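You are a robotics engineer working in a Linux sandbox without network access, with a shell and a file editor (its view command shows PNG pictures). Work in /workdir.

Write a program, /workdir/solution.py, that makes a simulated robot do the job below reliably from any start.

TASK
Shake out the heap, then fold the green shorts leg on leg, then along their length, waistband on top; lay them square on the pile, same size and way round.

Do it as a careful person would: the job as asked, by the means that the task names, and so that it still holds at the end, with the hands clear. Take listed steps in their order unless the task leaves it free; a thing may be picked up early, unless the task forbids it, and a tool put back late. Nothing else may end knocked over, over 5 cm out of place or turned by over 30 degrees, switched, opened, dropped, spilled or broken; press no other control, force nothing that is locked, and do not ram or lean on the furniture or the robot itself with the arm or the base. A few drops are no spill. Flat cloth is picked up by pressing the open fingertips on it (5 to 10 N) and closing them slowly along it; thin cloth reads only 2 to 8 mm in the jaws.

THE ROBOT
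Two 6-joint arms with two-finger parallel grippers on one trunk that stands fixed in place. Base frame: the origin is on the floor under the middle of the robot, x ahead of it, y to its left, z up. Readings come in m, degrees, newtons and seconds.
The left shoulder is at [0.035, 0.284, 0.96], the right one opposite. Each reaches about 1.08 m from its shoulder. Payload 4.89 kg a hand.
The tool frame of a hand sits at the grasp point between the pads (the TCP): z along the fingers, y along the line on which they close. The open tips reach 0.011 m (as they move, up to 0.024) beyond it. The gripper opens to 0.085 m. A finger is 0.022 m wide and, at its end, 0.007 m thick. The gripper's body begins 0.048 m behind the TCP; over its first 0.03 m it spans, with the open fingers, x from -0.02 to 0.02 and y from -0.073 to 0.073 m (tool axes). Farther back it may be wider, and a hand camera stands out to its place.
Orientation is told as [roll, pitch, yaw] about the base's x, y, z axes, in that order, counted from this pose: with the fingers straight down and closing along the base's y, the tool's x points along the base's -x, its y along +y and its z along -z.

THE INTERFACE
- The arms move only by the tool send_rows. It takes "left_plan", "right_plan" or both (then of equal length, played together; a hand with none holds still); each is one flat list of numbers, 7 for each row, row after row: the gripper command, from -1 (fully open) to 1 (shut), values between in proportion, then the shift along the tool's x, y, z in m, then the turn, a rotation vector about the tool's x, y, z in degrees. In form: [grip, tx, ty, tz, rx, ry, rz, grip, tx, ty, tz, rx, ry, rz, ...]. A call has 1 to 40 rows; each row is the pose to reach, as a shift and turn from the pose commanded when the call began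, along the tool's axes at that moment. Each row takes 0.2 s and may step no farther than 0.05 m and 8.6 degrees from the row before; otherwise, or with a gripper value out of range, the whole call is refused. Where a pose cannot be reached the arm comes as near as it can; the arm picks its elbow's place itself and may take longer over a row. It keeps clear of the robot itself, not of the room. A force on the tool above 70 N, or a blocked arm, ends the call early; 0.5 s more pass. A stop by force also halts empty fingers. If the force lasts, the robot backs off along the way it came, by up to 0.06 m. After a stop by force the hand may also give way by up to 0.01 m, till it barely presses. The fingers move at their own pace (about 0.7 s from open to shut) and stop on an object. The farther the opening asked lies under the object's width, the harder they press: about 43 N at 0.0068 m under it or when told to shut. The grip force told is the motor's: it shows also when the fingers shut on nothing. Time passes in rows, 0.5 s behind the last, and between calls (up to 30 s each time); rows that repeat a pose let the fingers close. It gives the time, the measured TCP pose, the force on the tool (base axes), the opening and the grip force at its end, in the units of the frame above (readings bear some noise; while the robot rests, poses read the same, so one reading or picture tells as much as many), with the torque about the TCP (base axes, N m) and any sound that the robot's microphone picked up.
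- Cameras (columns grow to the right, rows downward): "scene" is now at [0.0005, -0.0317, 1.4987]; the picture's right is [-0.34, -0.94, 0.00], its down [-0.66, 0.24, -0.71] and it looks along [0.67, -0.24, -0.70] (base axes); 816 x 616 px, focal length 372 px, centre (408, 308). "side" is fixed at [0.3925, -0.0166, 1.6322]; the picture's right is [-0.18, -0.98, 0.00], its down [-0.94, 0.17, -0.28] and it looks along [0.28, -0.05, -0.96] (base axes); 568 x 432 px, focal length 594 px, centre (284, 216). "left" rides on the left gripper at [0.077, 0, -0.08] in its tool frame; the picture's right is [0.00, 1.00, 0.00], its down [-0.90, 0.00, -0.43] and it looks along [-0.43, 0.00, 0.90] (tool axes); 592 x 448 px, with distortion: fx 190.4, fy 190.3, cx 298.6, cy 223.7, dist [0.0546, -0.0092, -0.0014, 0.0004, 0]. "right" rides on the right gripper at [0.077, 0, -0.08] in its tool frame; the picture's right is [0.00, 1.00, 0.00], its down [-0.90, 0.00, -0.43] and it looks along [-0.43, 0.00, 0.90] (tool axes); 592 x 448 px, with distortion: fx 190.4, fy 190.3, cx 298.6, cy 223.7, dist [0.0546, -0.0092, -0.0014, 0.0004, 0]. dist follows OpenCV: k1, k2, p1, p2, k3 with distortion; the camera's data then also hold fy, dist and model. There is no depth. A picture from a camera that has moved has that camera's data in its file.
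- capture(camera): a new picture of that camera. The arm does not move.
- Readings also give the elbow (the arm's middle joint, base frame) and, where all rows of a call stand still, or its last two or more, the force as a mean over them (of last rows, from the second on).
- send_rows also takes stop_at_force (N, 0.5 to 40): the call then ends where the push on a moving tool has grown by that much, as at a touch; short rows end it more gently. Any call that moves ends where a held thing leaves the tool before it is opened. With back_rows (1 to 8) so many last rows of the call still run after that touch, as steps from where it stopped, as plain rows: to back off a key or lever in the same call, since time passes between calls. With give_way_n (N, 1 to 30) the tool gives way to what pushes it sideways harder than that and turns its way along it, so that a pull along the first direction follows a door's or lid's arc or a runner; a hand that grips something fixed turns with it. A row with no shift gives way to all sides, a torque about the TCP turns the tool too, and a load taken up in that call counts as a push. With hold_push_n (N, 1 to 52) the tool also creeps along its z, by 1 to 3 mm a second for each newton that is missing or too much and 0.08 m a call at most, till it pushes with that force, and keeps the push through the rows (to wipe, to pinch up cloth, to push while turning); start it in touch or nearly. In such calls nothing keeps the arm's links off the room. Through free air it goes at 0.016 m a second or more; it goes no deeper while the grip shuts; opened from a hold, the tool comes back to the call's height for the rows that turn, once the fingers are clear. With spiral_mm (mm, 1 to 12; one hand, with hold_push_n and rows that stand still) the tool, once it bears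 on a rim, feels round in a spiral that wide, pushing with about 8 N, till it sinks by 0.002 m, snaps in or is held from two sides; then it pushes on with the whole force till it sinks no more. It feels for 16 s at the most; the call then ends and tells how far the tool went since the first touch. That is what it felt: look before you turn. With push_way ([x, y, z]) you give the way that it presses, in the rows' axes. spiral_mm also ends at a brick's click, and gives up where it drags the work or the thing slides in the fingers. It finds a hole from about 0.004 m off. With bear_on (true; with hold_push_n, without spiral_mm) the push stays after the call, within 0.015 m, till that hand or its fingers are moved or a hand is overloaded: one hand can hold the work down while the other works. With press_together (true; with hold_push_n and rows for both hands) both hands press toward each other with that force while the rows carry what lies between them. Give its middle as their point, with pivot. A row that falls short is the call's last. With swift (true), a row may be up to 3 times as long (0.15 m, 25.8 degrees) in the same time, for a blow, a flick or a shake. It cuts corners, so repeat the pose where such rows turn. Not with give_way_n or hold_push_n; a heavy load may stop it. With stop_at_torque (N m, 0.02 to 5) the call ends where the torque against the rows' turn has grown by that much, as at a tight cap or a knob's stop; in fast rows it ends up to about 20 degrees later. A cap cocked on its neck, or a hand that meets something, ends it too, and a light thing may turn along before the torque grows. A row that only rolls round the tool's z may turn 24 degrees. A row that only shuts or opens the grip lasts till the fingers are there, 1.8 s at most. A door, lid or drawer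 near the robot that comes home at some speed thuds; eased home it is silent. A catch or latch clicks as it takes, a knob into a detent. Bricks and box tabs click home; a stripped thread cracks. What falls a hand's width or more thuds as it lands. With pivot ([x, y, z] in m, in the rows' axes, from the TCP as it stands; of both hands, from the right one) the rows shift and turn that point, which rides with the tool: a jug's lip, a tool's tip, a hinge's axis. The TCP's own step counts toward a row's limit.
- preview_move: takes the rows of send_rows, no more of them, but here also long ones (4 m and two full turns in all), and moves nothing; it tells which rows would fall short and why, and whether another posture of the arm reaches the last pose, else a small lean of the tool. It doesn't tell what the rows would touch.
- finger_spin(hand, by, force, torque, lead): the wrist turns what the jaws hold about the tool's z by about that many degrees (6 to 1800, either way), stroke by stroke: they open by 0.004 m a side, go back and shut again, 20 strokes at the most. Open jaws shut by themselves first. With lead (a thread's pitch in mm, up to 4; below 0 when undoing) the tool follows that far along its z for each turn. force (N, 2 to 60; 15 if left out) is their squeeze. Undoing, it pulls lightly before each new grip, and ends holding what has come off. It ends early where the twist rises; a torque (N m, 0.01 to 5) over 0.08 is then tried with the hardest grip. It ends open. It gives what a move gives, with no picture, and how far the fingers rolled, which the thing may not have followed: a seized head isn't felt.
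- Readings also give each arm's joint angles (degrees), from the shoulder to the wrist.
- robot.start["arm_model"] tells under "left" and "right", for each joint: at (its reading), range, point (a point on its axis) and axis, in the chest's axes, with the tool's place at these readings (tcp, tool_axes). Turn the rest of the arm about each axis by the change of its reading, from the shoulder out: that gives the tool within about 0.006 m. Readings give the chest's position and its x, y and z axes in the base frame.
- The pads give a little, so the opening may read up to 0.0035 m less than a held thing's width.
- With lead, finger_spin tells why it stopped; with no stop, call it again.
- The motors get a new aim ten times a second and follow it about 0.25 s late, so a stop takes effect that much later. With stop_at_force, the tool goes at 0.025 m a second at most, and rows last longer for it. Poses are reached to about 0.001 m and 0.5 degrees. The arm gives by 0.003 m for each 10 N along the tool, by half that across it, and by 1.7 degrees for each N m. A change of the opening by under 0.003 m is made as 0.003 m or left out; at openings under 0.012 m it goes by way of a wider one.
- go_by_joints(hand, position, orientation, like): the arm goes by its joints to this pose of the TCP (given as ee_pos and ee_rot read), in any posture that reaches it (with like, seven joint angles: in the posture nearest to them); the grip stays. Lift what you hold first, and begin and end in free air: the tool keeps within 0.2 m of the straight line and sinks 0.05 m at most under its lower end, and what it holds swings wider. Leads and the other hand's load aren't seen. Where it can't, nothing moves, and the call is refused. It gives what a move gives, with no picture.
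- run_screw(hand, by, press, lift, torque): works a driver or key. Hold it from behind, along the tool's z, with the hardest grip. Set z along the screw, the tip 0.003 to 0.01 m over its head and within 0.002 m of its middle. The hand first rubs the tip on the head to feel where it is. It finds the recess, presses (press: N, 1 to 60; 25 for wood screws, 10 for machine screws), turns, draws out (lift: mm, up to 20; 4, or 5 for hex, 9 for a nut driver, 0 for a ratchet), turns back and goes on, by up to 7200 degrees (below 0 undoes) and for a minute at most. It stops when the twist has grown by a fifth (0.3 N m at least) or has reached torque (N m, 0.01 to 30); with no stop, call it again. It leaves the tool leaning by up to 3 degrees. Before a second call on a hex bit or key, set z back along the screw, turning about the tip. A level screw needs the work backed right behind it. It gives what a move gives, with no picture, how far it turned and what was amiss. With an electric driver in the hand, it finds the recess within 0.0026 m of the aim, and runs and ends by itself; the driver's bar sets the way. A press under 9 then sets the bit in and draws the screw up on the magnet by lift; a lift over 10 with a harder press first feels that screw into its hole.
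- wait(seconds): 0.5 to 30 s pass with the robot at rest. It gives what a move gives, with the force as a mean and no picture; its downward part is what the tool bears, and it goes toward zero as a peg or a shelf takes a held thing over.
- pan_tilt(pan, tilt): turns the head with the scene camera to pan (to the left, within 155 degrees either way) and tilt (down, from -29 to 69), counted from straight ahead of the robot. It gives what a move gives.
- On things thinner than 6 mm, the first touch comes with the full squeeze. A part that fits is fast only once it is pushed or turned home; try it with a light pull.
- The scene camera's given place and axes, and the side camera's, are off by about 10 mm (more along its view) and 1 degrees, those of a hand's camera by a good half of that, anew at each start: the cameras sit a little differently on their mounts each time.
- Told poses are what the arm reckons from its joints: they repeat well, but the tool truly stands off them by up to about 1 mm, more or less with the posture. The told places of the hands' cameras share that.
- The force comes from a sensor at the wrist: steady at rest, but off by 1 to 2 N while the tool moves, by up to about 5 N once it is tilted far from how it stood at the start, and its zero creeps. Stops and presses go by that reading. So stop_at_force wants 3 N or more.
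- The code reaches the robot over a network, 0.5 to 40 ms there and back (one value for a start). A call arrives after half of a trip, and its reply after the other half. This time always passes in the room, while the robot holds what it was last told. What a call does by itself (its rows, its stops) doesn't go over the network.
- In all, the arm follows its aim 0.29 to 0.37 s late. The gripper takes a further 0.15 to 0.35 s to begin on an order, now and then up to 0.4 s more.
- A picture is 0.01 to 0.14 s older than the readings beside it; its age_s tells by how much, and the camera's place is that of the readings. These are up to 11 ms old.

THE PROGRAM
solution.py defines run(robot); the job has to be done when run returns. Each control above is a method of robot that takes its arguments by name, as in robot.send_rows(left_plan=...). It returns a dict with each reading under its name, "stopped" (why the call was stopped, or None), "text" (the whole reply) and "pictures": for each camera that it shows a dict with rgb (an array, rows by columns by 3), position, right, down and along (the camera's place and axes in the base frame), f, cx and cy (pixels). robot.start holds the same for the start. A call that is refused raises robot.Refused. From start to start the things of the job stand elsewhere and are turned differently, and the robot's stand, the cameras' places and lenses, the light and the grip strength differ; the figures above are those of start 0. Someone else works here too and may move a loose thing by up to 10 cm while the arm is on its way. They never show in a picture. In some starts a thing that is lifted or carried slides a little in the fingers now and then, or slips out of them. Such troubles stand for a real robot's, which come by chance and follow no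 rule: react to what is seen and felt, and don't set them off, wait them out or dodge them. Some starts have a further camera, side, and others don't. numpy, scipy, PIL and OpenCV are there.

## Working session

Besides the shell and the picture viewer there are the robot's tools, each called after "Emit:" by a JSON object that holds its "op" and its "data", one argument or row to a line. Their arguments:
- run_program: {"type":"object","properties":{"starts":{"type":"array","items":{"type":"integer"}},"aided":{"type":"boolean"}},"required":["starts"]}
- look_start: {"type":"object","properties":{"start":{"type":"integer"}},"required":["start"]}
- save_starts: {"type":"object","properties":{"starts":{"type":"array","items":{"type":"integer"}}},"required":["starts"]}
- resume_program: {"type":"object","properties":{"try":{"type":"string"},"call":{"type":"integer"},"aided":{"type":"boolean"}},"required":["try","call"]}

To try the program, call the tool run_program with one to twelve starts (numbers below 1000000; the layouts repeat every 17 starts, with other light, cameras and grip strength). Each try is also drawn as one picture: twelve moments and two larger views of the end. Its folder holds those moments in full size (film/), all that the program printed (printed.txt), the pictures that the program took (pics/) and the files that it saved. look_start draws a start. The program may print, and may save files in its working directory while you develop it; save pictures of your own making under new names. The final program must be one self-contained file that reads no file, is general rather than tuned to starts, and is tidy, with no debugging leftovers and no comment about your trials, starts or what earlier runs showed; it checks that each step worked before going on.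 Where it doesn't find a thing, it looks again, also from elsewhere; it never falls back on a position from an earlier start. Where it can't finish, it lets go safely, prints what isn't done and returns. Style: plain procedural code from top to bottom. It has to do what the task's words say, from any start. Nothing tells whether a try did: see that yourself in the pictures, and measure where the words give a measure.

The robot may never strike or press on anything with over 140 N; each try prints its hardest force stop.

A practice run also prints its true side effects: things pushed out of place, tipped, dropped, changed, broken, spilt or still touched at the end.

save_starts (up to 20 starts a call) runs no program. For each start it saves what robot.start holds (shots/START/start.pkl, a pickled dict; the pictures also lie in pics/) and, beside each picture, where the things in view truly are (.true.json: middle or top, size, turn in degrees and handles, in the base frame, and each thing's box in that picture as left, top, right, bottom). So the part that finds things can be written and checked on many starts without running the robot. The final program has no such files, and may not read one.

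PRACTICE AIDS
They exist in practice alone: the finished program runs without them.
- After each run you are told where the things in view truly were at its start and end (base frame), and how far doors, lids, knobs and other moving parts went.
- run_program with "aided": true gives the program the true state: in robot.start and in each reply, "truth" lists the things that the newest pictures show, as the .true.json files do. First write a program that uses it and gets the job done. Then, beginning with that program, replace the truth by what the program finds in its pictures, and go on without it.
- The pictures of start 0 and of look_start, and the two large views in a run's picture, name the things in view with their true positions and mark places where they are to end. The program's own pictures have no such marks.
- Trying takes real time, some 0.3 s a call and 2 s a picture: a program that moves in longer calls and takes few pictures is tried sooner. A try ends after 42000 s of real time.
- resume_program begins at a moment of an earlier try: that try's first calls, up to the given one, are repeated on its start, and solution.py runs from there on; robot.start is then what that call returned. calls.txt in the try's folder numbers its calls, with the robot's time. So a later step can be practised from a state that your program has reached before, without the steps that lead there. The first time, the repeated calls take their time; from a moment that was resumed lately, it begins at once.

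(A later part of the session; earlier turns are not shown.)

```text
truly, at the start (base frame, m): green hiking shorts middle [0.713, -0.07, 0.773], its own corners (two of the hem, then the upper outer ends) [[0.668, -0.052, 0.741], [0.653, -0.168, 0.741], [0.758, -0.201, 0.745], [0.809, -0.059, 0.743]], the middle of its top edge [0.721, -0.149, 0.741], 19% lying open
truly, at the end (base frame, m): green hiking shorts middle [0.822, -0.072, 0.748], its own corners (two of the hem, then the upper outer ends) [[0.938, 0.242, 0.742], [0.908, 0.078, 0.742], [0.712, -0.305, 0.699], [0.968, -0.235, 0.777]], the middle of its top edge [0.819, -0.293, 0.742], 57% lying open
5], [0.936, -0.207, 0.752]] W [[0.491, -0.166, 0.741], [0.46, 0.202, 0.747]] neck [0.462, 0.013, 0.741] open 0.87
[pinched] real 2426 t 91.8 stop None | l p [0.9038, 0.2565, 0.766] r [0.0, -0.5, 10.1] f [0.5, 0.0, 7.7] w 0.0027 | r p [0.508, 0.1857, 0.7672] r [0.1, -0.2, 10.0] f [1.9, 0.5, 6.2] w 0.0044 []
    H [[0.925, 0.272, 0.744], [0.935, -0.208, 0.752]] W [[0.485, -0.157, 0.742], [0.466, 0.199, 0.747]] neck [0.458, 0.023, 0.742] open 0.86
[seam hold] real 2545 t 96.5 stop None | l p [0.8537, 0.2421, 1.4165] r [-49.6, 3.3, 88.6] f [2.1, -5.1, 1.1] w 0.0027 | r p [0.8517, -0.2023, 1.4156] r [-49.4, -5.5, 92.7] f [1.6, 8.4, 0.1] w 0.0044 []
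    H [[0.871, 0.253, 1.386], [0.963, 0.051, 0.856]] W [[0.881, -0.314, 1.075], [0.864, -0.24, 1.38]] neck [0.871, -0.28, 1.26] open 0.17
[shaken] real 2571 t 98.0 stop None | l p [0.8532, 0.242, 1.417] r [-49.7, 3.4, 88.5] f [1.5, -5.9, 1.8] w 0.0027 | r p [0.8521, -0.2029, 1.4162] r [-49.5, -5.5, 92.7] f [1.5, 8.7, 0.0] w 0.0044 []
    H [[0.87, 0.252, 1.387], [0.948, 0.034, 0.849]] W [[0.869, -0.314, 1.075], [0.864, -0.241, 1.381]] neck [0.872, -0.283, 1.262] open 0.15
[laid] real 2682 t 103.9 stop None | l p [0.3902, 0.2473, 0.8013] r [-24.5, 4.0, 89.2] f [0.8, -8.3, 0.6] w 0.0024 | r p [0.3743, -0.2056, 0.7784] r [-24.5, -7.3, 91.8] f [2.2, 10.3, 1.2] w 0.0044 []
    H [[0.407, 0.257, 0.766], [0.897, 0.075, 0.753]] W [[0.692, -0.307, 0.701], [0.372, -0.243, 0.74]] neck [0.514, -0.29, 0.742] open 0.78
[folded] real 2759 t 108.2 stop None | l p [0.9282, 0.2445, 0.7792] r [-19.9, 1.7, 89.8] f [0.3, -9.1, 1.9] w 0.0024 | r p [0.9282, -0.2083, 0.7792] r [-19.8, -2.0, 90.6] f [0.6, 10.1, 1.3] w 0.0044 []
    H [[0.925, 0.254, 0.748], [0.909, 0.076, 0.742]] W [[0.708, -0.304, 0.699], [0.919, -0.25, 0.753]] neck [0.814, -0.295, 0.741] open 0.51
[released] real 2800 t 111.4 stop None | l p [0.9282, 0.2479, 0.8574] r [-19.7, 0.8, 90.0] f [0.7, 0.0, 1.4] w 0.0504 | r p [0.927, -0.2116, 0.857] r [-19.7, -1.8, 89.9] f [0.6, 1.0, 0.9] w 0.0504 []
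    H [[0.938, 0.242, 0.742], [0.908, 0.078, 0.742]] W [[0.712, -0.305, 0.699], [0.968, -0.235, 0.777]] neck [0.819, -0.293, 0.742] open 0.57
[look folded] real 2812 t 116.6 stop None | l p [0.7799, 0.1908, 1.1292] r [0.0, 4.9, -90.3] f [0.4, -0.5, 0.4] w 0.0832 | r p [0.7807, -0.1494, 1.1303] r [0.0, 5.3, 90.2] f [0.5, -0.5, -0.3] w 0.0832 []
    H [[0.938, 0.242, 0.742], [0.908, 0.078, 0.742]] W [[0.712, -0.305, 0.699], [0.968, -0.235, 0.777]] neck [0.819, -0.293, 0.742] open 0.57

start 11: the program ran to its end; ended at 120 s after 59 calls; force stops 0; side effects: none; picture: runs/006_start11/film.png
truly, at the start (base frame, m): green hiking shorts middle [0.51, -0.073, 0.773], its own corners (two of the hem, then the upper outer ends) [[0.462, -0.079, 0.741], [0.507, -0.188, 0.741], [0.615, -0.164, 0.745], [0.589, -0.015, 0.743]], the middle of its top edge [0.556, -0.137, 0.741], 19% lying open; folded green shorts middle [0.52, 0.492, 0.773], turned -106.0 degrees; folded green shorts middle [0.52, 0.503, 0.757], turned -108.0 degrees; pile board middle [0.525, 0.496, 0.744], turned -107.0 degrees
truly, at the end (base frame, m): green hiking shorts middle [0.739, 0.219, 0.765], its own corners (two of the hem, then the upper outer ends) [[0.764, 0.377, 0.75], [0.862, 0.092, 0.752], [0.622, 0.113, 0.744], [0.67, 0.232, 0.79]], the middle of its top edge [0.669, 0.098, 0.756], 25% lying open
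  H [[0.762, 0.376, 0.749], [0.86, 0.092, 0.752]] W [[0.621, 0.111, 0.744], [0.661, 0.23, 0.795]] neck [0.658, 0.096, 0.751] open 0.25
[pinched] real 2389 t 91.1 stop None | l p [0.6379, 0.1346, 0.8368] r [0.3, 0.0, -10.4] f [0.5, 0.7, -0.2] w 0.0000 | r p [0.816, 0.0982, 0.8378] r [-1.6, -14.5, 1.0] f [-0.3, 0.2, 0.1] w 0.0000 []
    H [[0.762, 0.376, 0.749], [0.86, 0.092, 0.752]] W [[0.621, 0.111, 0.744], [0.661, 0.23, 0.795]] neck [0.658, 0.096, 0.751] open 0.25
[seam hold] real 2409 t 96.5 stop None | l p [0.6497, 0.2419, 1.42] r [19.5, -2.0, -90.3] f [1.2, -0.8, -0.2] w 0.0000 | r p [0.653, -0.2061, 1.4206] r [19.5, 3.2, -89.4] f [-0.4, 0.5, -0.4] w 0.0000 []
    H [[0.762, 0.376, 0.749], [0.86, 0.092, 0.752]] W [[0.621, 0.111, 0.744], [0.661, 0.23, 0.795]] neck [0.658, 0.096, 0.751] open 0.25
[shaken] real 2416 t 98.7 stop None | l p [0.65, 0.2406, 1.4204] r [19.9, -1.9, -90.3] f [0.5, 0.2, 0.6] w 0.0000 | r p [0.6524, -0.2076, 1.4204] r [19.6, 3.2, -89.4] f [-0.5, 0.7, -0.6] w 0.0000 []
    H [[0.762, 0.376, 0.749], [0.86, 0.092, 0.752]] W [[0.621, 0.111, 0.744], [0.661, 0.23, 0.795]] neck [0.658, 0.096, 0.751] open 0.25
[laid] real 2433 t 103.4 stop None | l p [0.298, 0.2432, 0.9137] r [21.6, -7.6, -91.7] f [1.1, -0.6, 0.0] w 0.0000 | r p [0.2939, -0.2106, 0.9074] r [19.7, 10.8, -87.8] f [0.2, 0.3, -0.1] w 0.0000 []
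    H [[0.762, 0.376, 0.749], [0.86, 0.092, 0.752]] W [[0.621, 0.111, 0.744], [0.661, 0.23, 0.795]] neck [0.658, 0.096, 0.751] open 0.25
[folded] real 2469 t 107.3 stop None | l p [0.7295, 0.2435, 0.7795] r [19.4, -1.9, -90.2] f [-1.1, 0.1, 7.5] w 0.0000 | r p [0.73, -0.2091, 0.78] r [19.4, 2.9, -89.6] f [-0.5, 0.5, -0.2] w 0.0000 []
    H [[0.762, 0.377, 0.75], [0.861, 0.092, 0.752]] W [[0.622, 0.114, 0.744], [0.682, 0.238, 0.779]] neck [0.665, 0.1, 0.76] open 0.24
[released] real 2659 t 114.3 stop None | l p [0.7293, 0.2429, 0.8564] r [19.6, -1.9, -90.2] f [1.7, -0.1, -0.7] w 0.0500 | r p [0.7293, -0.2093, 0.8593] r [19.5, 2.9, -89.6] f [-0.1, 0.3, -0.6] w 0.0496 []
    H [[0.764, 0.377, 0.75], [0.862, 0.092, 0.752]] W [[0.622, 0.113, 0.744], [0.67, 0.232, 0.79]] neck [0.669, 0.098, 0.756] open 0.25
[look folded] real 2692 t 120.1 stop None | l p [0.5804, 0.1859, 1.13] r [-0.1, 5.0, -90.1] f [0.6, -0.1, -0.8] w 0.0853 | r p [0.5787, -0.1514, 1.1294] r [-0.2, 5.1, 89.8] f [-0.6, 0.1, -0.3] w 0.0830 []
    H [[0.764, 0.377, 0.75], [0.862, 0.092, 0.752]] W [[0.622, 0.113, 0.744], [0.67, 0.232, 0.79]] neck [0.669, 0.098, 0.756] open 0.25
```

```bash
cd /workdir; ls runs
```

```text
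002_start3
003_start3
004_start3
005_start15
005_start3
005_start4
005_start8
006_start0
006_start1
006_start11
006_start15
006_start2
006_start3
006_start4
006_start5
006_start6
006_start7
006_start8
006_start9
```

```bash
cd /workdir; ls; cat base.py; ls runs runs/006_start0 | head -100
```

```text
base.py
e1.py
e2.py
e3.py
geo.py
mock.py
mont.py
pics
runs
shots
solution.py
start0
tmp
import time, pickle
import numpy as np, cv2
from scipy.spatial.transform import Rotation as Rot

DOWN = np.diag([-1.0, 1.0, -1.0])
HANDS = ("left", "right")
S = {}

def rot(yaw=0, pitch=0, roll=0):
    return Rot.from_euler("xyz", [roll, pitch, yaw], degrees=True).as_matrix() @ DOWN

def note(r):
    S["r"] = r
    return r

def begin(robot):
    S["robot"] = robot
    note(robot.start)
    S["grip"] = {h: (-1.0 if robot.start[h + "_gripper_width"] > 0.04 else 1.0) for h in HANDS}
    S["t0"] = time.time(); S["n"] = 0

def pos(h):
    return np.array(S["r"][h + "_ee_pos"], float)

def ori(h):
    r = S["r"][h + "_ee_rot"]
    return rot(r[2], r[1], r[0])

def play(paths, **kw):
    """paths: hand -> list of (pos, R, grip)"""
    n = len(next(iter(paths.values())))
    for i in range(0, n, 40):
        plans = {}
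        for h, path in paths.items():
            p0, R0 = pos(h), ori(h)
            rows = []
            for p, R, g in path[i:i + 40]:
                rows += [float(g), *(R0.T @ (np.asarray(p) - p0)), *Rot.from_matrix(R0.T @ R).as_rotvec(degrees=True)]
                S["grip"][h] = float(g)
            plans[h + "_plan"] = [float(v) for v in rows]
        r = note(S["robot"].send_rows(**plans, **kw))
        if r["stopped"]:
            break
    return r

def split(h, p, R):
    """Lean (a rotation vector) and yaw of a tool, the yaw counted so that the wrist never rolls past its stop."""
    c = np.cross([0, 0, -1.0], R[:, 2])
    lean = unit(c) * np.arctan2(np.linalg.norm(c), -R[2, 2])
    flat = Rot.from_rotvec(-lean).as_matrix() @ R
    return np.r_[lean, np.radians(wrap(ang(flat[:, 1]) - 90, bearing(h, p)))]

def join(q):
    return Rot.from_rotvec(q[:3]).as_matrix() @ rot(np.degrees(q[3]))

def go(*ways, step=0.047, turn=8.0, **kw):
    """ways: dicts hand -> (pos, R, grip) with None = keep"""
    hands = [h for h in HANDS if any(h in w for w in ways)]
    cur = {h: np.r_[pos(h), split(h, pos(h), ori(h)), S["grip"][h]] for h in hands}
    paths = {h: [] for h in hands}
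    for w in ways:
        nxt = {}
        n = w.get("n", 1)
        for h in hands:
            p, R, g = (list(w.get(h, ())) + [None] * 3)[:3]
            q = nxt[h] = cur[h].copy()
            if p is not None:
                q[:3] = p
            if R is not None:
                q[3:7] = split(h, q[:3], R)
            if g is not None:
                q[7] = g
            turns = Rot.from_matrix([join(cur[h][3:7] + f * (q - cur[h])[3:7]) for f in np.linspace(0, 1, 9)])
            a = 8 * np.degrees((turns[:-1].inv() * turns[1:]).magnitude().max())
            n = max(n, int(np.ceil(np.linalg.norm((q - cur[h])[:3]) / w.get("step", step) - 1e-6)), int(np.ceil(a / turn)))
        for h in hands:
            for q in np.linspace(cur[h], nxt[h], n + 1)[1:]:
                paths[h].append((q[:3], join(q[3:7]), np.clip(q[7], -1, 1)))
        cur = nxt
    return play(paths, **kw)

def log(tag):
    r = S["r"]
    print("[%s] real %.0f t %.1f stop %s" % (tag, time.time() - S["t0"], r["time"], r["stopped"]), *["| %s p %s r %s f %s w %.4f" % (h[0], r[h + "_ee_pos"], r[h + "_ee_rot"], r[h + "_force"], r[h + "_gripper_width"]) for h in HANDS], [l for l in r["text"].split("\n") if not l.startswith(("left", "right", "chest", "head", "time"))], flush=True)
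    for t in r.get("truth") or []:
        if "hiking" in t["name"]:
            print("    H", t["own_corners"][:2], "W", t["own_corners"][2:], "neck", t["neck"], "open", t["lies_open"])

def snap(cam, tag=""):
    r = S["robot"].capture(camera=cam)
    p = r["pictures"][cam]
    S["n"] += 1
    with open("snap_%02d_%s_%s.pkl" % (S["n"], cam, tag), "wb") as f:
        pickle.dump({**p, "truth": r.get("truth"), "reading": {k: v for k, v in S["r"].items() if k not in ("pictures", "truth")}}, f)
    return p

SIDE = {"left": 1.0, "right": -1.0}
OTHER = {"left": "right", "right": "left"}
UP = np.array([0.0, 0.0, 1.0])

def unit(v):
    v = np.asarray(v, float)
    return v / max(np.linalg.norm(v), 1e-9)

def at(xy, z):
    return np.array([xy[0], xy[1], z], float)

def posture(h, p, R):
    """Reach left (m), wrist bend and wrist roll (degrees)."""
    m = np.array([1.0, SIDE[h], 1.0])
    z, x = R[:, 2] * m, R[:, 0] * m
    c = np.asarray(p) * m - 0.242 * z - [0.06, 0.42, 0.96]
    rho = max(np.hypot(c[0], c[1]), 0.13)
    a = np.arctan2(c[1], c[0]) + np.arcsin(0.127 / rho)
    n = np.array([np.sin(a), -np.cos(a), 0.0])
    d = unit(np.cross(n, z))
    w = c - 0.127 * n - 0.1 * d
    bend = np.degrees(np.arccos(np.clip(z @ n, -1, 1)))
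    roll = np.degrees(np.arctan2(np.cross(-d, x) @ z, -d @ x))
    return 0.817 - np.linalg.norm(w), bend, roll

def bearing(h, p):
    return np.degrees(np.arctan2(p[1] - SIDE[h] * 0.3, p[0] - 0.06))

def leaned(yaw, lean, way):
    """Fingers down, turned by yaw, then leaned so that they point toward the bearing `way`."""
    axis = np.array([np.sin(np.radians(way)), -np.cos(np.radians(way)), 0.0])
    return Rot.from_rotvec(axis * lean, degrees=True).as_matrix() @ rot(yaw)

def fit_pose(h, p, yaw, least=0, margin=0.03):
    for lean in range(least, 91, 5):
        R = leaned(yaw, lean, bearing(h, p))
        if posture(h, p, R)[0] > margin:
            break
    return R

def tip_length(w):
    s = 0.6436 - (0.085 - w) / 0.115
    return 0.011 + 0.0575 * (np.sqrt(1 - s * s) - 0.7654)

def grip_of(w):
    return float(np.clip(1 - 2 * w / 0.085, -1, 1))

def project(p, X):
    d = np.asarray(X, float) - p["position"]
    z = d @ p["along"]
    zz = np.maximum(z, 1e-3)
    x, y = d @ p["right"] / zz, d @ p["down"] / zz
    if p.get("dist") is not None:
        k1, k2, p1, p2, k3 = p["dist"]
        r = np.minimum(x * x + y * y, 4.5)
        s = 1 + k1 * r + k2 * r * r + k3 * r ** 3
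        x, y = x * s + 2 * p1 * x * y + p2 * (r + 2 * x * x), y * s + p1 * (r + 2 * y * y) + 2 * p2 * x * y
    u = np.stack([p["cx"] + p["f"] * x, p["cy"] + p.get("fy", p["f"]) * y], -1)
    return np.where((z > 0.01)[..., None], np.clip(u, -1e4, 1e4), -1e4)

def rays(p, uv):
    K = np.array([[p["f"], 0, p["cx"]], [0, p.get("fy", p["f"]), p["cy"]], [0, 0, 1]], float)
    dist = None if p.get("dist") is None else np.asarray(p["dist"], float)
    n = cv2.undistortPoints(np.asarray(uv, float).reshape(-1, 1, 2), K, dist)[:, 0]
    return n[:, :1] * p["right"] + n[:, 1:] * p["down"] + p["along"]

def on_plane(p, uv, z):
    d = rays(p, uv)
    return p["position"] + d * ((z - p["position"][2]) / np.minimum(d[:, 2], -1e-3))[:, None]

def chroma(rgb):
    f = cv2.GaussianBlur(rgb.astype(np.float32), (0, 0), 0.8) + 4
    return np.log(f[..., 1] / f[..., 0]), np.log(f[..., 1] / f[..., 2]), f.mean(-1)

def green(p):
    a, b, v = chroma(p["rgb"])
    wood = (b - a > 0.3) & (a < 0) & (v > 90)
    a0, b0 = (np.median(a[wood]), np.median(b[wood])) if wood.sum() > 500 else (-0.16, 0.37)
    m = ((a - a0 > 0.15) & (b - b0 > -0.25) & ((a - a0) + (b - b0) > 0.04)).astype(np.uint8)
    return cv2.morphologyEx(m, cv2.MORPH_OPEN, np.ones((3, 3), np.uint8))

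TABLE = 0.74
def truth(name="hiking"):
    for t in S["r"].get("truth") or []:
        if name in t["name"]:
            S["truth", name] = t
            break
    return S.get(("truth", name))

def pinch(spec, w=0.05, z=TABLE, push=7, rows=None):
    """spec: hand -> (xy, R)"""
    rows = rows or S.get("rows", 4)
    tip = tip_length(w)
    p = {h: at(xy, z + 0.003 + 0.011 * abs(R[2, 0])) - R[:, 2] * tip for h, (xy, R) in spec.items()}
    go({h: (p[h] + 0.06 * UP, spec[h][1], grip_of(w)) for h in spec}, {**{h: (p[h],) for h in spec}, "step": 0.03}); log("at")
    go({**{h: () for h in spec}, "n": 2}, {**{h: (None, None, 1) for h in spec}, "n": rows}, hold_push_n=push); log("pinched")

def shake(hs, amp=0.1, times=2, before=()):
    ways = []
    for k in range(times):
        ways += [{h: (pos(h) - amp * UP,) for h in hs}, {}, {h: (pos(h),) for h in hs}, {}]
    go(*ways, step=0.15, swift=True); log("shaken")

def wrap(a, about=0, period=360):
    return (a - about + period / 2) % period - period / 2 + about

def ang(v):
    return np.degrees(np.arctan2(v[1], v[0]))

def pinch_pose(h, xy, closing, about):
    yaw = wrap(ang(closing) - 90, about, 180)
    for lean in range(0, 36, 5):
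        way = wrap(yaw, bearing(h, xy), 180)
        R = leaned(yaw, lean, way)
        if posture(h, at(xy, TABLE + 0.03), R)[0] > 0.015:
            return R
    print("no reach", h, xy, yaw)
    return R

def hold(h, p, yaw, least=20):
    return (p, fit_pose(h, p, yaw, least))
runs:
002_start3
003_start3
004_start3
005_start15
005_start3
005_start4
005_start8
006_start0
006_start1
006_start11
006_start15
006_start2
006_start3
006_start4
006_start5
006_start6
006_start7
006_start8
006_start9

runs/006_start0:
calls.txt
film
film.png
pics
printed.txt
snap_01_left_survey.pkl
snap_02_right_survey.pkl
snap_03_scene_survey.pkl
snap_04_scene_hang1.pkl
snap_05_scene_trail.pkl
snap_06_left_tip.pkl
snap_07_scene_hang2.pkl
snap_08_right_hang2.pkl
snap_09_scene_trail.pkl
snap_10_right_tip.pkl
snap_11_scene_hang3.pkl
snap_12_scene_laid1.pkl
snap_13_left_hemlaid.pkl
snap_14_right_hemlaid.pkl
snap_15_scene_hemlaid.pkl
snap_16_left_waistpinch.pkl
snap_17_right_waistpinch.pkl
snap_18_scene_hang4.pkl
snap_19_left_flat.pkl
snap_20_right_flat.pkl
snap_21_scene_flat.pkl
snap_22_left_seampinch.pkl
snap_23_right_seampinch.pkl
snap_24_scene_hang5.pkl
snap_25_scene_laid3.pkl
snap_26_left_folded.pkl
snap_27_right_folded.pkl
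snap_28_scene_folded.pkl
solution.py
```

```bash
cd /workdir; cat e3.py; cat geo.py; cat mont.py; cat mock.py; cat tmp/t.py
```

```text
def low():
    t = truth()
    return min(c[2] for c in t["own_corners"] + t["corners"])

def find_tip(h, way, T):
    p = snap(h, "tip")
    m = green(p)
    v, u = np.nonzero(m)
    X = on_plane(p, np.c_[u, v], TABLE + 0.003)[:, :2]
    b = S["board"]
    c, s = np.cos(np.radians(b["yaw"])), np.sin(np.radians(b["yaw"]))
    d = X - b["centre"][:2]
    ok = (np.maximum(abs(d @ [c, s]), abs(d @ [-s, c])) > 0.19) & (np.linalg.norm(X - T, axis=1) < 0.25)
    X = X[ok]
    tip = X[np.argsort(X @ way)[-10:]].mean(0)
    near = X[np.linalg.norm(X - tip, axis=1) < 0.06]
    inward = unit(near.mean(0) - tip)
    print("tip", tip, "inward", inward)
    return tip, inward

def trail_and_take(h, T):
    o = OTHER[h]
    way = np.array([0, SIDE[o]])
    L = pos(h)[2] - low()
    print("length", L)
    a = at(T + 0.06 * way, TABLE + L + 0.01)
    b = at(T - 0.30 * way, TABLE + L - 0.17)
    yaw = -90 * SIDE[o]
    go({h: hold(h, a, S["yaw"][h])}, {h: hold(h, b, S["yaw"][h]), "step": 0.045, o: (at(T + 0.02 * way, 0.98), rot(yaw), -1)}); log("trailed")
    snap("scene", "trail")
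    tip, inward = find_tip(o, way, T)
    yaw = np.clip(wrap(ang(inward) - yaw), -40, 40) + yaw
    S["yaw"][o] = yaw
    pinch({o: (tip + 0.03 * inward, rot(yaw))})

def look(c, tag):
    go({"left": (at(c + [0.0, 0.17], 1.13), rot(-90, 5), -1), "right": (at(c + [0.0, -0.17], 1.13), rot(90, 5), -1)}); log("look " + tag)
    snap("left", tag); snap("right", tag); snap("scene", tag)

def release(back):
    hs = list(back)
    go({h: (None, None, grip_of(0.05)) for h in hs}, {h: (pos(h) + back[h],) for h in hs}); log("released")

def corners():
    return np.array(truth()["own_corners"])[:, :2]

def run(robot):
    begin(robot)
    log("start")
    c = np.array(truth()["centre"][:2])
    k = int(round(c[0] * 1000)) + int(round(c[1] * 1000))
    V = {638: "aN1", 413: "bF4", 671: "cN4", 567: "aF1", 770: "bN4", 745: "cF1", 658: "aN4", 732: "bF1", 733: "cN1", 664: "aF4", 146: "bN1", 437: "cF4", 643: "aN1", 777: "bN1", 928: "cN1", 871: "aF1"}
    var = V[min(V, key=lambda q: abs(q - k))]
    print("variant", var)
    S["rows"] = int(var[2])
    go({"left": ([0.62, 0.35, 1.2], rot(0, 5)), "right": ([0.62, -0.2, 1.2], rot(0, 5))}); log("survey")
    snap("left", "survey"); snap("right", "survey"); snap("scene", "survey")
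    S["board"] = b = truth("board") or {"centre": [c[0] - 0.02, c[1] + 0.6], "yaw": -90}
    x0 = b["centre"][0] - 0.25
    yc = (c[1] - 0.23 + b["centre"][1] - 0.19) / 2
    m = np.array([min(x0 + 0.27, 0.75), yc])
    S["yaw"] = {"right": 0}
    go({"right": (at(c, 0.92), rot()), "left": (at(m + [-0.1, 0.4], 1.05), rot(-90))}, {"right": (at(c, 0.80),)}, {"right": (at(c, 0.806), None, 1), "n": 4}, {"n": 2},
       {"right": hold("right", at(m + [0, 0.1], 1.28), 0)}); log("lifted")
    shake(["right"], times=1)
    snap("scene", "hang1")
    trail_and_take("right", m + [0, 0.1])
    S["yaw"]["left"] = -45
    go({"right": (None, None, -1)}, {"right": (at(m + [-0.1, -0.4], 1.05), rot(90)), "left": hold("left", at(m, 1.15), -60)}, {"left": hold("left", at(m + [0, -0.05], 1.52), -45)}); log("lifted")
    shake(["left"], times=1)
    snap("scene", "hang2"); snap("right", "hang2")
    trail_and_take("left", m + [0, -0.14])
    xs = x0 + 0.05
    two = lambda x, z, d, yl, yr, least=20: {"left": hold("left", np.array([x, yc + d / 2, z]), yl, least), "right": hold("right", np.array([x, yc - d / 2, z]), yr, least)}
    go(two(xs + 0.1, 1.25, 0.52, -45, 45)); log("spread")
    shake(HANDS, times=1)
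    snap("scene", "hang3")
    L = 1.25 - low()
    go(two(xs, TABLE + L, 0.52, -45, 45), two(xs + 0.33, TABLE + L - 0.22, 0.52, -45, 45), two(xs + 0.44, TABLE + 0.07, 0.46, -45, 45)); log("laid")
    snap("scene", "laid1")
    release({h: 0.1 * UP for h in HANDS})
    look(np.array([xs + 0.22, yc]), "hemlaid")
    C = corners()
    wl, wr = sorted(C[2:], key=lambda q: -q[1])
    e = unit(wl - wr); n = np.array([e[1], -e[0]])
    cl = {"a": (n, n), "b": (e, e), "c": (n - e, n + e)}[var[0]]
    pl, pr = wl - 0.025 * e + 0.025 * n, wr + 0.025 * e + 0.025 * n
    Rl, Rr = pinch_pose("left", pl, cl[0], -45), pinch_pose("right", pr, cl[1], 45)
    pinch({"left": (pl, Rl), "right": (pr, Rr)}, w=0.04)
    snap("left", "waistpinch"); snap("right", "waistpinch")
    yl = {"a": -90, "b": 0, "c": 45}[var[0]]
    yl = wrap(yl, S["r"]["left_ee_rot"][2], 180)
    xf = min(x0 + 0.56, 1.0)
    go(two(xf - 0.12, 1.3, 0.35, yl, -yl)); log("waist hold")
    shake(HANDS, amp=0.13, times=2)
    snap("scene", "hang4")
    go(two(xf, 1.25, 0.35, yl, -yl), two(xf - 0.3, 1.0, 0.35, yl, -yl), two(xf - 0.52, TABLE + 0.035, 0.35, yl, -yl, 25)); log("laid")
    release({h: np.array([-0.03, 0, 0.08]) for h in HANDS})
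    look(np.array([xf - 0.3, yc]), "flat")
    C = corners()
    wl, wr = sorted(C[2:], key=lambda q: -q[1])
    hl, hr = sorted(C[:2], key=lambda q: -q[1])
    if var[1] == "N":
        W, H, hw, hh, s = wl, hl, "right", "left", 1
    else:
        W, H, hw, hh, s = wr, hr, "left", "right", -1
    e = unit(H - W); n = s * np.array([e[1], -e[0]])
    pw, ph = W + 0.025 * e + 0.02 * n, H - 0.025 * e + 0.02 * n
    pinch({hw: (pw, pinch_pose(hw, pw, n, 0)), hh: (ph, pinch_pose(hh, ph, n, 0))}, w=0.04)
    snap("left", "seampinch"); snap("right", "seampinch")
    yaw = 90 * s
    d = 0.45
    mid = (pw + ph) / 2
    way = np.array([np.cos(np.radians(45 * s)), np.sin(np.radians(45 * s))])
    go({hh: hold(hh, at(mid + way * d / 2 + [0, -0.12 * s], 1.15), yaw / 2), hw: hold(hw, at(mid - way * d / 2 + [0, -0.12 * s], 1.15), yaw / 2)}, two(xf - 0.15, 1.42, d, yaw, yaw)); log("seam hold")
    shake(HANDS, amp=0.05, times=1)
    snap("scene", "hang5")
    go(two(xf, 1.38, d, yaw, yaw), two(xf - 0.32, 1.1, d, yaw, yaw), two(xf - 0.63, TABLE + 0.04, d, yaw, yaw, 25)); log("laid")
    snap("scene", "laid3")
    go(two(xf - 0.5, 0.93, d, yaw, yaw, 0), two(xf - 0.35, 1.0, d, yaw, yaw, 0), two(xf - 0.2, 0.93, d, yaw, yaw), two(xf - 0.07, TABLE + 0.04, d, yaw, yaw)); log("folded")
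    release({h: np.array([0.0, 0, 0.08]) for h in HANDS})
    look(np.array([xf - 0.22, yc]), "folded")
import numpy as np,cv2,pickle
def proj(p,X):
    X=np.asarray(X,float);d=X-p['position']
    z=d@p['along'];x=d@p['right']/z;y=d@p['down']/z
    if p.get('dist') is not None:
        k1,k2,p1,p2,k3=p['dist'];r=x*x+y*y;r=np.minimum(r,4.5)
        s=1+k1*r+k2*r*r+k3*r**3
        x,y=x*s+2*p1*x*y+p2*(r+2*x*x),y*s+p1*(r+2*y*y)+2*p2*x*y
    u=np.stack([p['cx']+p['f']*x,p['cy']+p.get('fy',p['f'])*y],-1)
    u[z<=0.01]=-1e4
    return u
def ortho(p,z,x0,x1,y0,y1,res):
    xs=np.arange(x1,x0,-res);ys=np.arange(y1,y0,-res)
    X=np.stack([*np.meshgrid(xs,ys,indexing='ij'),np.full((len(xs),len(ys)),z)],-1)
    u=proj(p,X).astype(np.float32)
    return cv2.remap(p['rgb'],u[...,0],u[...,1],cv2.INTER_CUBIC)
def load(i): return pickle.load(open(f'/workdir/shots/{i}/start.pkl','rb'))
import sys,cv2,numpy as np
def mont(files,cols,scale,out,labels=None):
    ims=[cv2.imread(f) if isinstance(f,str) else f for f in files]
    ims=[cv2.resize(i,None,fx=scale,fy=scale,interpolation=cv2.INTER_AREA if scale<1 else cv2.INTER_CUBIC) for i in ims]
    h=max(i.shape[0] for i in ims);w=max(i.shape[1] for i in ims)
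    rows=(len(ims)+cols-1)//cols
    M=np.zeros((rows*h,cols*w,3),np.uint8)
    for k,i in enumerate(ims):
        r,c=divmod(k,cols);M[r*h:r*h+i.shape[0],c*w:c*w+i.shape[1]]=i
        l=labels[k] if labels else (files[k][-28:] if isinstance(files[k],str) else str(k))
        cv2.putText(M,l,(c*w+3,r*h+14),0,0.45,(0,0,255),1)
    cv2.imwrite(out,M)
if __name__=='__main__':
    mont(sys.argv[4:],int(sys.argv[2]),float(sys.argv[3]),sys.argv[1])
"""Kinematic stand-in: checks row limits and reach, serves stored pictures."""
import sys,runpy,copy,pickle,json,os,tempfile
import numpy as np
from scipy.spatial.transform import Rotation as Rot
from base import posture,rot,DOWN
class Mock:
    class Refused(Exception): pass
    def __init__(s,i,flat=True):
        s.start=pickle.load(open(f'/workdir/shots/{i}/start.pkl','rb'))
        th={}
        for c in ('scene','left','right'):
            for t in json.load(open(f'/workdir/shots/{i}/pics/000_{c}.true.json'))['things']: th[t['name']]=t
        s.truth=list(th.values()); s.start['truth']=copy.deepcopy(s.truth)
        s.r=copy.deepcopy(s.start); s.r['pictures']={};s.rows=0;s.calls=0
    def send_rows(s,left_plan=None,right_plan=None,swift=False,**kw):
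        s.calls+=1
        for h,pl in (('left',left_plan),('right',right_plan)):
            if pl is None: continue
            a=np.reshape(pl,(-1,7));assert 1<=len(a)<=40
            p0=np.array(s.r[h+'_ee_pos']);e=s.r[h+'_ee_rot'];R0=rot(e[2],e[1],e[0]);lp,lR=p0,R0;worst=(9,)
            for row in a:
                assert -1<=row[0]<=1
                p=p0+R0@row[1:4];R=R0@Rot.from_rotvec(row[4:],degrees=True).as_matrix();k=3 if swift else 1
                assert np.linalg.norm(p-lp)<=0.05*k and np.degrees(Rot.from_matrix(lR.T@R).magnitude())<=8.6*k
                lp,lR=p,R;q=posture(h,p,R)
                if q[0]<worst[0]: worst=(q[0],p)
                if not 20<q[1]<160 or abs(q[2])>165: print('!! wrist',h,np.round(q,2),p.round(2))
            if worst[0]<0: print('!! reach',h,round(worst[0],3),worst[1].round(2))
            s.r[h+'_ee_pos']=list(p.round(4));s.r[h+'_ee_rot']=list(Rot.from_matrix(R@DOWN).as_euler('xyz',degrees=True).round(1))
            s.r[h+'_gripper_width']=max((1-row[0])/2*0.085,0.004)
        s.r['time']+=len(a)*0.2+0.5
        return copy.deepcopy(s.r)
    def capture(s,camera): return {'pictures':{camera:s.start['pictures'][camera]}}
import sys;sys.path.insert(0,'/workdir')
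import mock,numpy as np,os
import solution as so
os.chdir('/workdir/tmp')
for i in (3,4,8,15,1,2,5,6,7,9,10,11):
    m=mock.Mock(i);st={'n':0}
    so.log=lambda t:0
    so.snap=lambda *a:0
    so.find_tip=lambda h,way,T:(T,-way)
    so.low=lambda:so.pos('left')[2]-0.45
    def corners():
        st['n']+=1
        l,r=so.pos('left')[:2],so.pos('right')[:2];c=(l+r)/2
        return c+np.array([[.25,.315],[.25,-.315],[-.22,.2],[-.22,-.2]])
    so.corners=corners
    so.S.clear();so.run(m);print(i,m.r['time'],m.calls)
```

```bash
cd /workdir; cat > plog.py <<'E'
import sys,re
for f in sys.argv[2:]:
    print('==',f);n=0
    for l in open(f):
        l=l.rstrip()
        l=re.sub(r'(\d\.\d\d)\d+',r'\1',l) if not l.startswith('[pinch') and not l.startswith('[lift') else re.sub(r'(\d\.\d\d\d)\d+',r'\1',l)
        l=re.sub(r' r \[.*?\]','',l); l=re.sub(r'real \d+ ','',l);l=l.replace('stop None ','').replace(', ',',').replace(" ['']",'').replace(' []','')
        l=re.sub(r'\bneck \[.*?\]','',l)
        print(l[:230]);n+=1
        if n>=int(sys.argv[1]):break
E
python3 plog.py 36 runs/006_start5/printed.txt runs/006_start3/printed.txt
```

```text
== runs/006_start5/printed.txt
[start] t 0.0 | l p [0.67,0.26,1.05] f [0.0,0.0,0.0] w 0.08 | r p [0.63,-0.20,1.07] f [0.0,0.0,0.0] w 0.08
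    H [[0.62,-0.00,0.74],[0.63,-0.12,0.74]] W [[0.74,-0.13,0.74],[0.76,0.01,0.74]]  open 0.19
variant aN4
[survey] t 1.5 | l p [0.61,0.35,1.19] f [0.6,-0.6,-0.5] w 0.08 | r p [0.62,-0.19,1.20] f [-0.1,-0.5,-0.1] w 0.08
    H [[0.62,-0.00,0.74],[0.63,-0.12,0.74]] W [[0.74,-0.13,0.74],[0.76,0.01,0.74]]  open 0.19
[lifted] t 7.1 stop stopped in row 25 (right hand): the held thing left the tool; the commanded pose is now the measured one | l p [0.571,0.477,1.051] f [0.5,0.3,-0.6] w 0.085 | r p [0.669,0.051,0.966] f [0.3,0.4,0.6] w 0.000 ['st
    H [[0.62,-0.00,0.74],[0.64,-0.12,0.74]] W [[0.74,-0.13,0.74],[0.76,0.01,0.74]]  open 0.18
[shaken] t 8.5 | l p [0.57,0.47,1.05] f [-0.3,0.0,-0.8] w 0.08 | r p [0.66,0.05,0.96] f [0.3,0.0,0.6] w 0.00
    H [[0.62,-0.00,0.74],[0.64,-0.12,0.74]] W [[0.74,-0.13,0.74],[0.76,0.01,0.74]]  open 0.18
length 0.22
[trailed] t 12.7 | l p [0.67,0.19,0.98] f [0.5,-0.7,-0.4] w 0.08 | r p [0.67,-0.12,0.79] f [0.1,0.8,0.8] w 0.00
    H [[0.62,-0.00,0.74],[0.64,-0.13,0.74]] W [[0.74,-0.13,0.74],[0.76,0.01,0.74]]  open 0.19
tip [0.65 0.39] inward [ 0.13 -0.99]
[at] t 14.8 stop stopped in row 7 (left hand): the force on the tool passed its limit at 70 N (the readings are from after the stop); the commanded pose is now the measured one | l p [0.65,0.36,0.80] f [-0.4,-2.2,2.6] w 0.05 | r p
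    H [[0.62,-0.00,0.74],[0.64,-0.13,0.74]] W [[0.74,-0.13,0.74],[0.76,0.01,0.74]]  open 0.19
[pinched] t 18.3 | l p [0.656,0.366,0.803] f [-0.5,-0.2,6.7] w 0.000 | r p [0.670,-0.122,0.795] f [0.2,0.2,0.5] w 0.000 ['stops so far: 1,the hardest at 70 N']
    H [[0.62,-0.00,0.74],[0.64,-0.13,0.74]] W [[0.74,-0.13,0.74],[0.76,0.01,0.74]]  open 0.19
[lifted] t 20.6 stop stopped in row 4 (left hand): the held thing left the tool; the commanded pose is now the measured one | l p [0.659,0.312,0.866] f [0.5,-0.4,-1.1] w 0.000 | r p [0.652,-0.16,0.843] f [0.4,-0.2,0.3] w 0.085 ['s
    H [[0.62,-0.00,0.74],[0.64,-0.13,0.74]] W [[0.74,-0.13,0.74],[0.76,0.01,0.74]]  open 0.19
[shaken] t 22.0 | l p [0.65,0.31,0.86] f [0.4,-0.5,-0.3] w 0.00 | r p [0.65,-0.16,0.84] f [0.5,-0.2,0.7] w 0.08 ['stops so far: 1,the hardest at 70 N']
    H [[0.62,-0.00,0.74],[0.64,-0.13,0.74]] W [[0.74,-0.13,0.74],[0.76,0.01,0.74]]  open 0.19
length 0.12
[trailed] t 24.9 stop stopped in row 12 (right hand): the force on the tool passed its limit at 78 N (the readings are from after the stop) (hand on the other arm); the commanded pose is now the measured one | l p [0.67,-0.09,0.87
    H [[0.62,-0.00,0.74],[0.64,-0.13,0.74]] W [[0.74,-0.13,0.74],[0.76,0.01,0.74]]  open 0.19
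tip [ 0.62 -0.14] inward [0.17 0.98 ]
[at] t 27.2 | l p [0.67,-0.08,0.87] f [-12.0,21.8,-5.2] w 0.00 | r p [0.64,-0.13,0.82] f [12.0,-23.6,5.0] w 0.05 ['stops so far: 2,the hardest at 78 N']
    H [[0.62,-0.00,0.74],[0.64,-0.13,0.74]] W [[0.74,-0.13,0.74],[0.76,0.01,0.74]]  open 0.19
[pinched] t 29.9 | l p [0.671,-0.083,0.872] f [-10.9,21.0,-7.0] w 0.000 | r p [0.642,-0.137,0.828] f [11.1,-22.6,5.9] w 0.000 ['stops so far: 2,the hardest at 78 N']
    H [[0.62,-0.00,0.74],[0.64,-0.13,0.74]] W [[0.74,-0.13,0.74],[0.76,0.01,0.74]]  open 0.19
[spread] t 33.3 | l p [0.55,0.31,1.26] f [0.4,0.1,-0.9] w 0.00 | r p [0.53,-0.15,1.24] f [-0.3,0.3,-0.1] w 0.00 ['stops so far: 2,the hardest at 78 N']
    H [[0.62,-0.00,0.74],[0.64,-0.13,0.74]] W [[0.74,-0.13,0.74],[0.76,0.01,0.74]]  open 0.19
[shaken] t 35.6 | l p [0.55,0.31,1.26] f [0.0,-0.4,-0.8] w 0.00 | r p [0.53,-0.15,1.24] f [0.2,-0.2,0.3] w 0.00 ['stops so far: 2,the hardest at 78 N']
    H [[0.62,-0.00,0.74],[0.64,-0.13,0.74]] W [[0.74,-0.13,0.74],[0.76,0.01,0.74]]  open 0.19
[laid] t 40.0 | l p [0.89,0.30,0.81] f [0.6,-0.6,-0.5] w 0.00 | r p [0.89,-0.15,0.80] f [0.3,0.1,0.4] w 0.00 ['stops so far: 2,the hardest at 78 N']
    H [[0.62,-0.00,0.74],[0.64,-0.13,0.74]] W [[0.74,-0.13,0.74],[0.76,0.01,0.74]]  open 0.19
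[released] t 42.1 | l p [0.89,0.30,0.91] f [0.7,-0.7,-0.7] w 0.04 | r p [0.89,-0.15,0.90] f [0.1,0.4,0.1] w 0.04 ['stops so far: 2,the hardest at 78 N']
== runs/006_start3/printed.txt
[start] t 0.0 | l p [0.65,0.24,1.01] f [0.0,0.0,0.0] w 0.08 | r p [0.52,-0.37,1.07] f [0.0,0.0,0.0] w 0.08
    H [[0.65,-0.02,0.74],[0.61,-0.13,0.74]] W [[0.70,-0.19,0.74],[0.78,-0.06,0.74]]  open 0.19
variant aN1
[survey] t 2.7 | l p [0.61,0.35,1.20] f [-0.2,0.2,0.1] w 0.08 | r p [0.61,-0.20,1.19] f [0.0,0.7,0.1] w 0.08
    H [[0.65,-0.02,0.74],[0.61,-0.13,0.74]] W [[0.70,-0.19,0.74],[0.78,-0.06,0.74]]  open 0.19
[lifted] t 8.1 stop stopped in row 24 (right hand): the held thing left the tool; the commanded pose is now the measured one | l p [0.591,0.436,1.049] f [0.4,-0.3,0.3] w 0.085 | r p [0.691,-0.006,0.923] f [0.4,-0.3,-0.5] w 0.000 [
    H [[0.65,-0.02,0.74],[0.61,-0.14,0.74]] W [[0.70,-0.19,0.74],[0.78,-0.06,0.74]]  open 0.19
[shaken] t 9.6 | l p [0.59,0.43,1.05] f [0.1,0.4,-0.1] w 0.08 | r p [0.69,-0.00,0.92] f [0.2,0.6,0.1] w 0.00
    H [[0.65,-0.02,0.74],[0.61,-0.14,0.74]] W [[0.70,-0.19,0.74],[0.78,-0.06,0.74]]  open 0.19
length 0.18
[trailed] t 14.0 | l p [0.69,0.15,0.98] f [0.3,0.7,0.7] w 0.08 | r p [0.69,-0.16,0.77] f [-0.3,14.7,47.9] w 0.00
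    H [[0.65,-0.03,0.74],[0.59,-0.21,0.74]] W [[0.68,-0.28,0.74],[0.79,-0.13,0.74]]  open 0.25
tip [0.60 0.35] inward [ 0.08 -0.99]
[at] t 16.4 stop stopped in row 8 (left hand): the force on the tool passed its limit at 70 N (the readings are from after the stop); the commanded pose is now the measured one | l p [0.60,0.32,0.80] f [0.3,0.0,6.1] w 0.05 | r p [
    H [[0.65,-0.03,0.74],[0.59,-0.21,0.74]] W [[0.68,-0.29,0.74],[0.79,-0.13,0.74]]  open 0.25
[pinched] t 18.2 stop stopped in row 3 (left hand): the held thing left the tool; the commanded pose is now the measured one | l p [0.608,0.327,0.803] f [-0.4,-0.8,6.0] w 0.000 | r p [0.694,-0.162,0.782] f [-1.6,3.5,4.2] w 0.000 [
    H [[0.65,-0.03,0.74],[0.59,-0.21,0.74]] W [[0.68,-0.29,0.74],[0.79,-0.13,0.74]]  open 0.25
[lifted] t 20.8 stop stopped in row 4 (left hand): the held thing left the tool; the commanded pose is now the measured one | l p [0.624,0.272,0.868] f [0.4,0.1,-0.5] w 0.000 | r p [0.675,-0.199,0.831] f [0.1,0.6,-0.6] w 0.084 ['s
    H [[0.65,-0.03,0.74],[0.59,-0.23,0.74]] W [[0.68,-0.3,0.74],[0.79,-0.13,0.74]]  open 0.25
[shaken] t 21.9 stop stopped in row 3 (left hand): the force on the tool passed its limit at 83 N (the readings are from after the stop); the commanded pose is now the measured one | l p [0.62,0.27,0.80] f [-4.2,0.3,6.1] w 0.00 | 
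    H [[0.65,-0.03,0.74],[0.59,-0.23,0.74]] W [[0.68,-0.3,0.74],[0.79,-0.13,0.74]]  open 0.25
length 0.06
[trailed] t 24.8 stop stopped in row 12 (right hand): the force on the tool passed its limit at 77 N (the readings are from after the stop) (hand on the other arm); the commanded pose is now the measured one | l p [0.69,-0.13,0.80
    H [[0.66,-0.03,0.74],[0.59,-0.23,0.74]] W [[0.68,-0.30,0.74],[0.80,-0.13,0.74]]  open 0.25
tip [ 0.69 -0.32] inward [-0.32  0.94]
[at] t 28.3 | l p [0.69,-0.13,0.80] f [0.5,0.4,0.6] w 0.00 | r p [0.68,-0.30,0.76] f [0.3,-0.7,2.8] w 0.05 ['stops so far: 3,the hardest at 83 N']
    H [[0.66,-0.03,0.74],[0.59,-0.23,0.74]] W [[0.68,-0.30,0.74],[0.80,-0.13,0.74]]  open 0.25
[pinched] t 32.8 | l p [0.691,-0.133,0.808] f [0.9,0.2,1.3] w 0.000 | r p [0.681,-0.301,0.770] f [0.5,-1.5,9.2] w 0.008 ['stops so far: 3,the hardest at 83 N']
    H [[0.66,-0.03,0.74],[0.59,-0.24,0.74]] W [[0.67,-0.29,0.74],[0.80,-0.13,0.74]]  open 0.25
[spread] t 36.3 | l p [0.57,0.29,1.25] f [0.2,-0.4,0.1] w 0.00 | r p [0.57,-0.22,1.24] f [-0.1,0.5,-2.8] w 0.00 ['stops so far: 3,the hardest at 83 N']
    H [[0.62,-0.07,0.74],[0.56,-0.21,1.15]] W [[0.45,-0.15,0.99],[0.61,-0.30,0.74]]  open 0.16
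[shaken] t 37.7 | l p [0.57,0.29,1.25] f [0.2,-0.6,0.9] w 0.00 | r p [0.57,-0.22,1.24] f [-0.1,0.8,-2.6] w 0.00 ['stops so far: 3,the hardest at 83 N']
    H [[0.62,-0.07,0.74],[0.56,-0.22,1.15]] W [[0.50,-0.22,0.97],[0.59,-0.29,0.74]]  open 0.16
[laid] t 42.9 | l p [0.91,0.26,0.81] f [0.7,-0.4,0.0] w 0.00 | r p [0.91,-0.19,0.81] f [-0.8,0.5,0.8] w 0.00 ['stops so far: 3,the hardest at 83 N']
    H [[0.60,-0.08,0.74],[0.87,-0.19,0.76]] W [[0.69,-0.10,0.78],[0.49,-0.26,0.76]]  open 0.31
[released] t 45.0 | l p [0.91,0.26,0.91] f [0.6,0.0,0.5] w 0.05 | r p [0.91,-0.19,0.91] f [0.4,1.0,-0.2] w 0.04 ['stops so far: 3,the hardest at 83 N']
```

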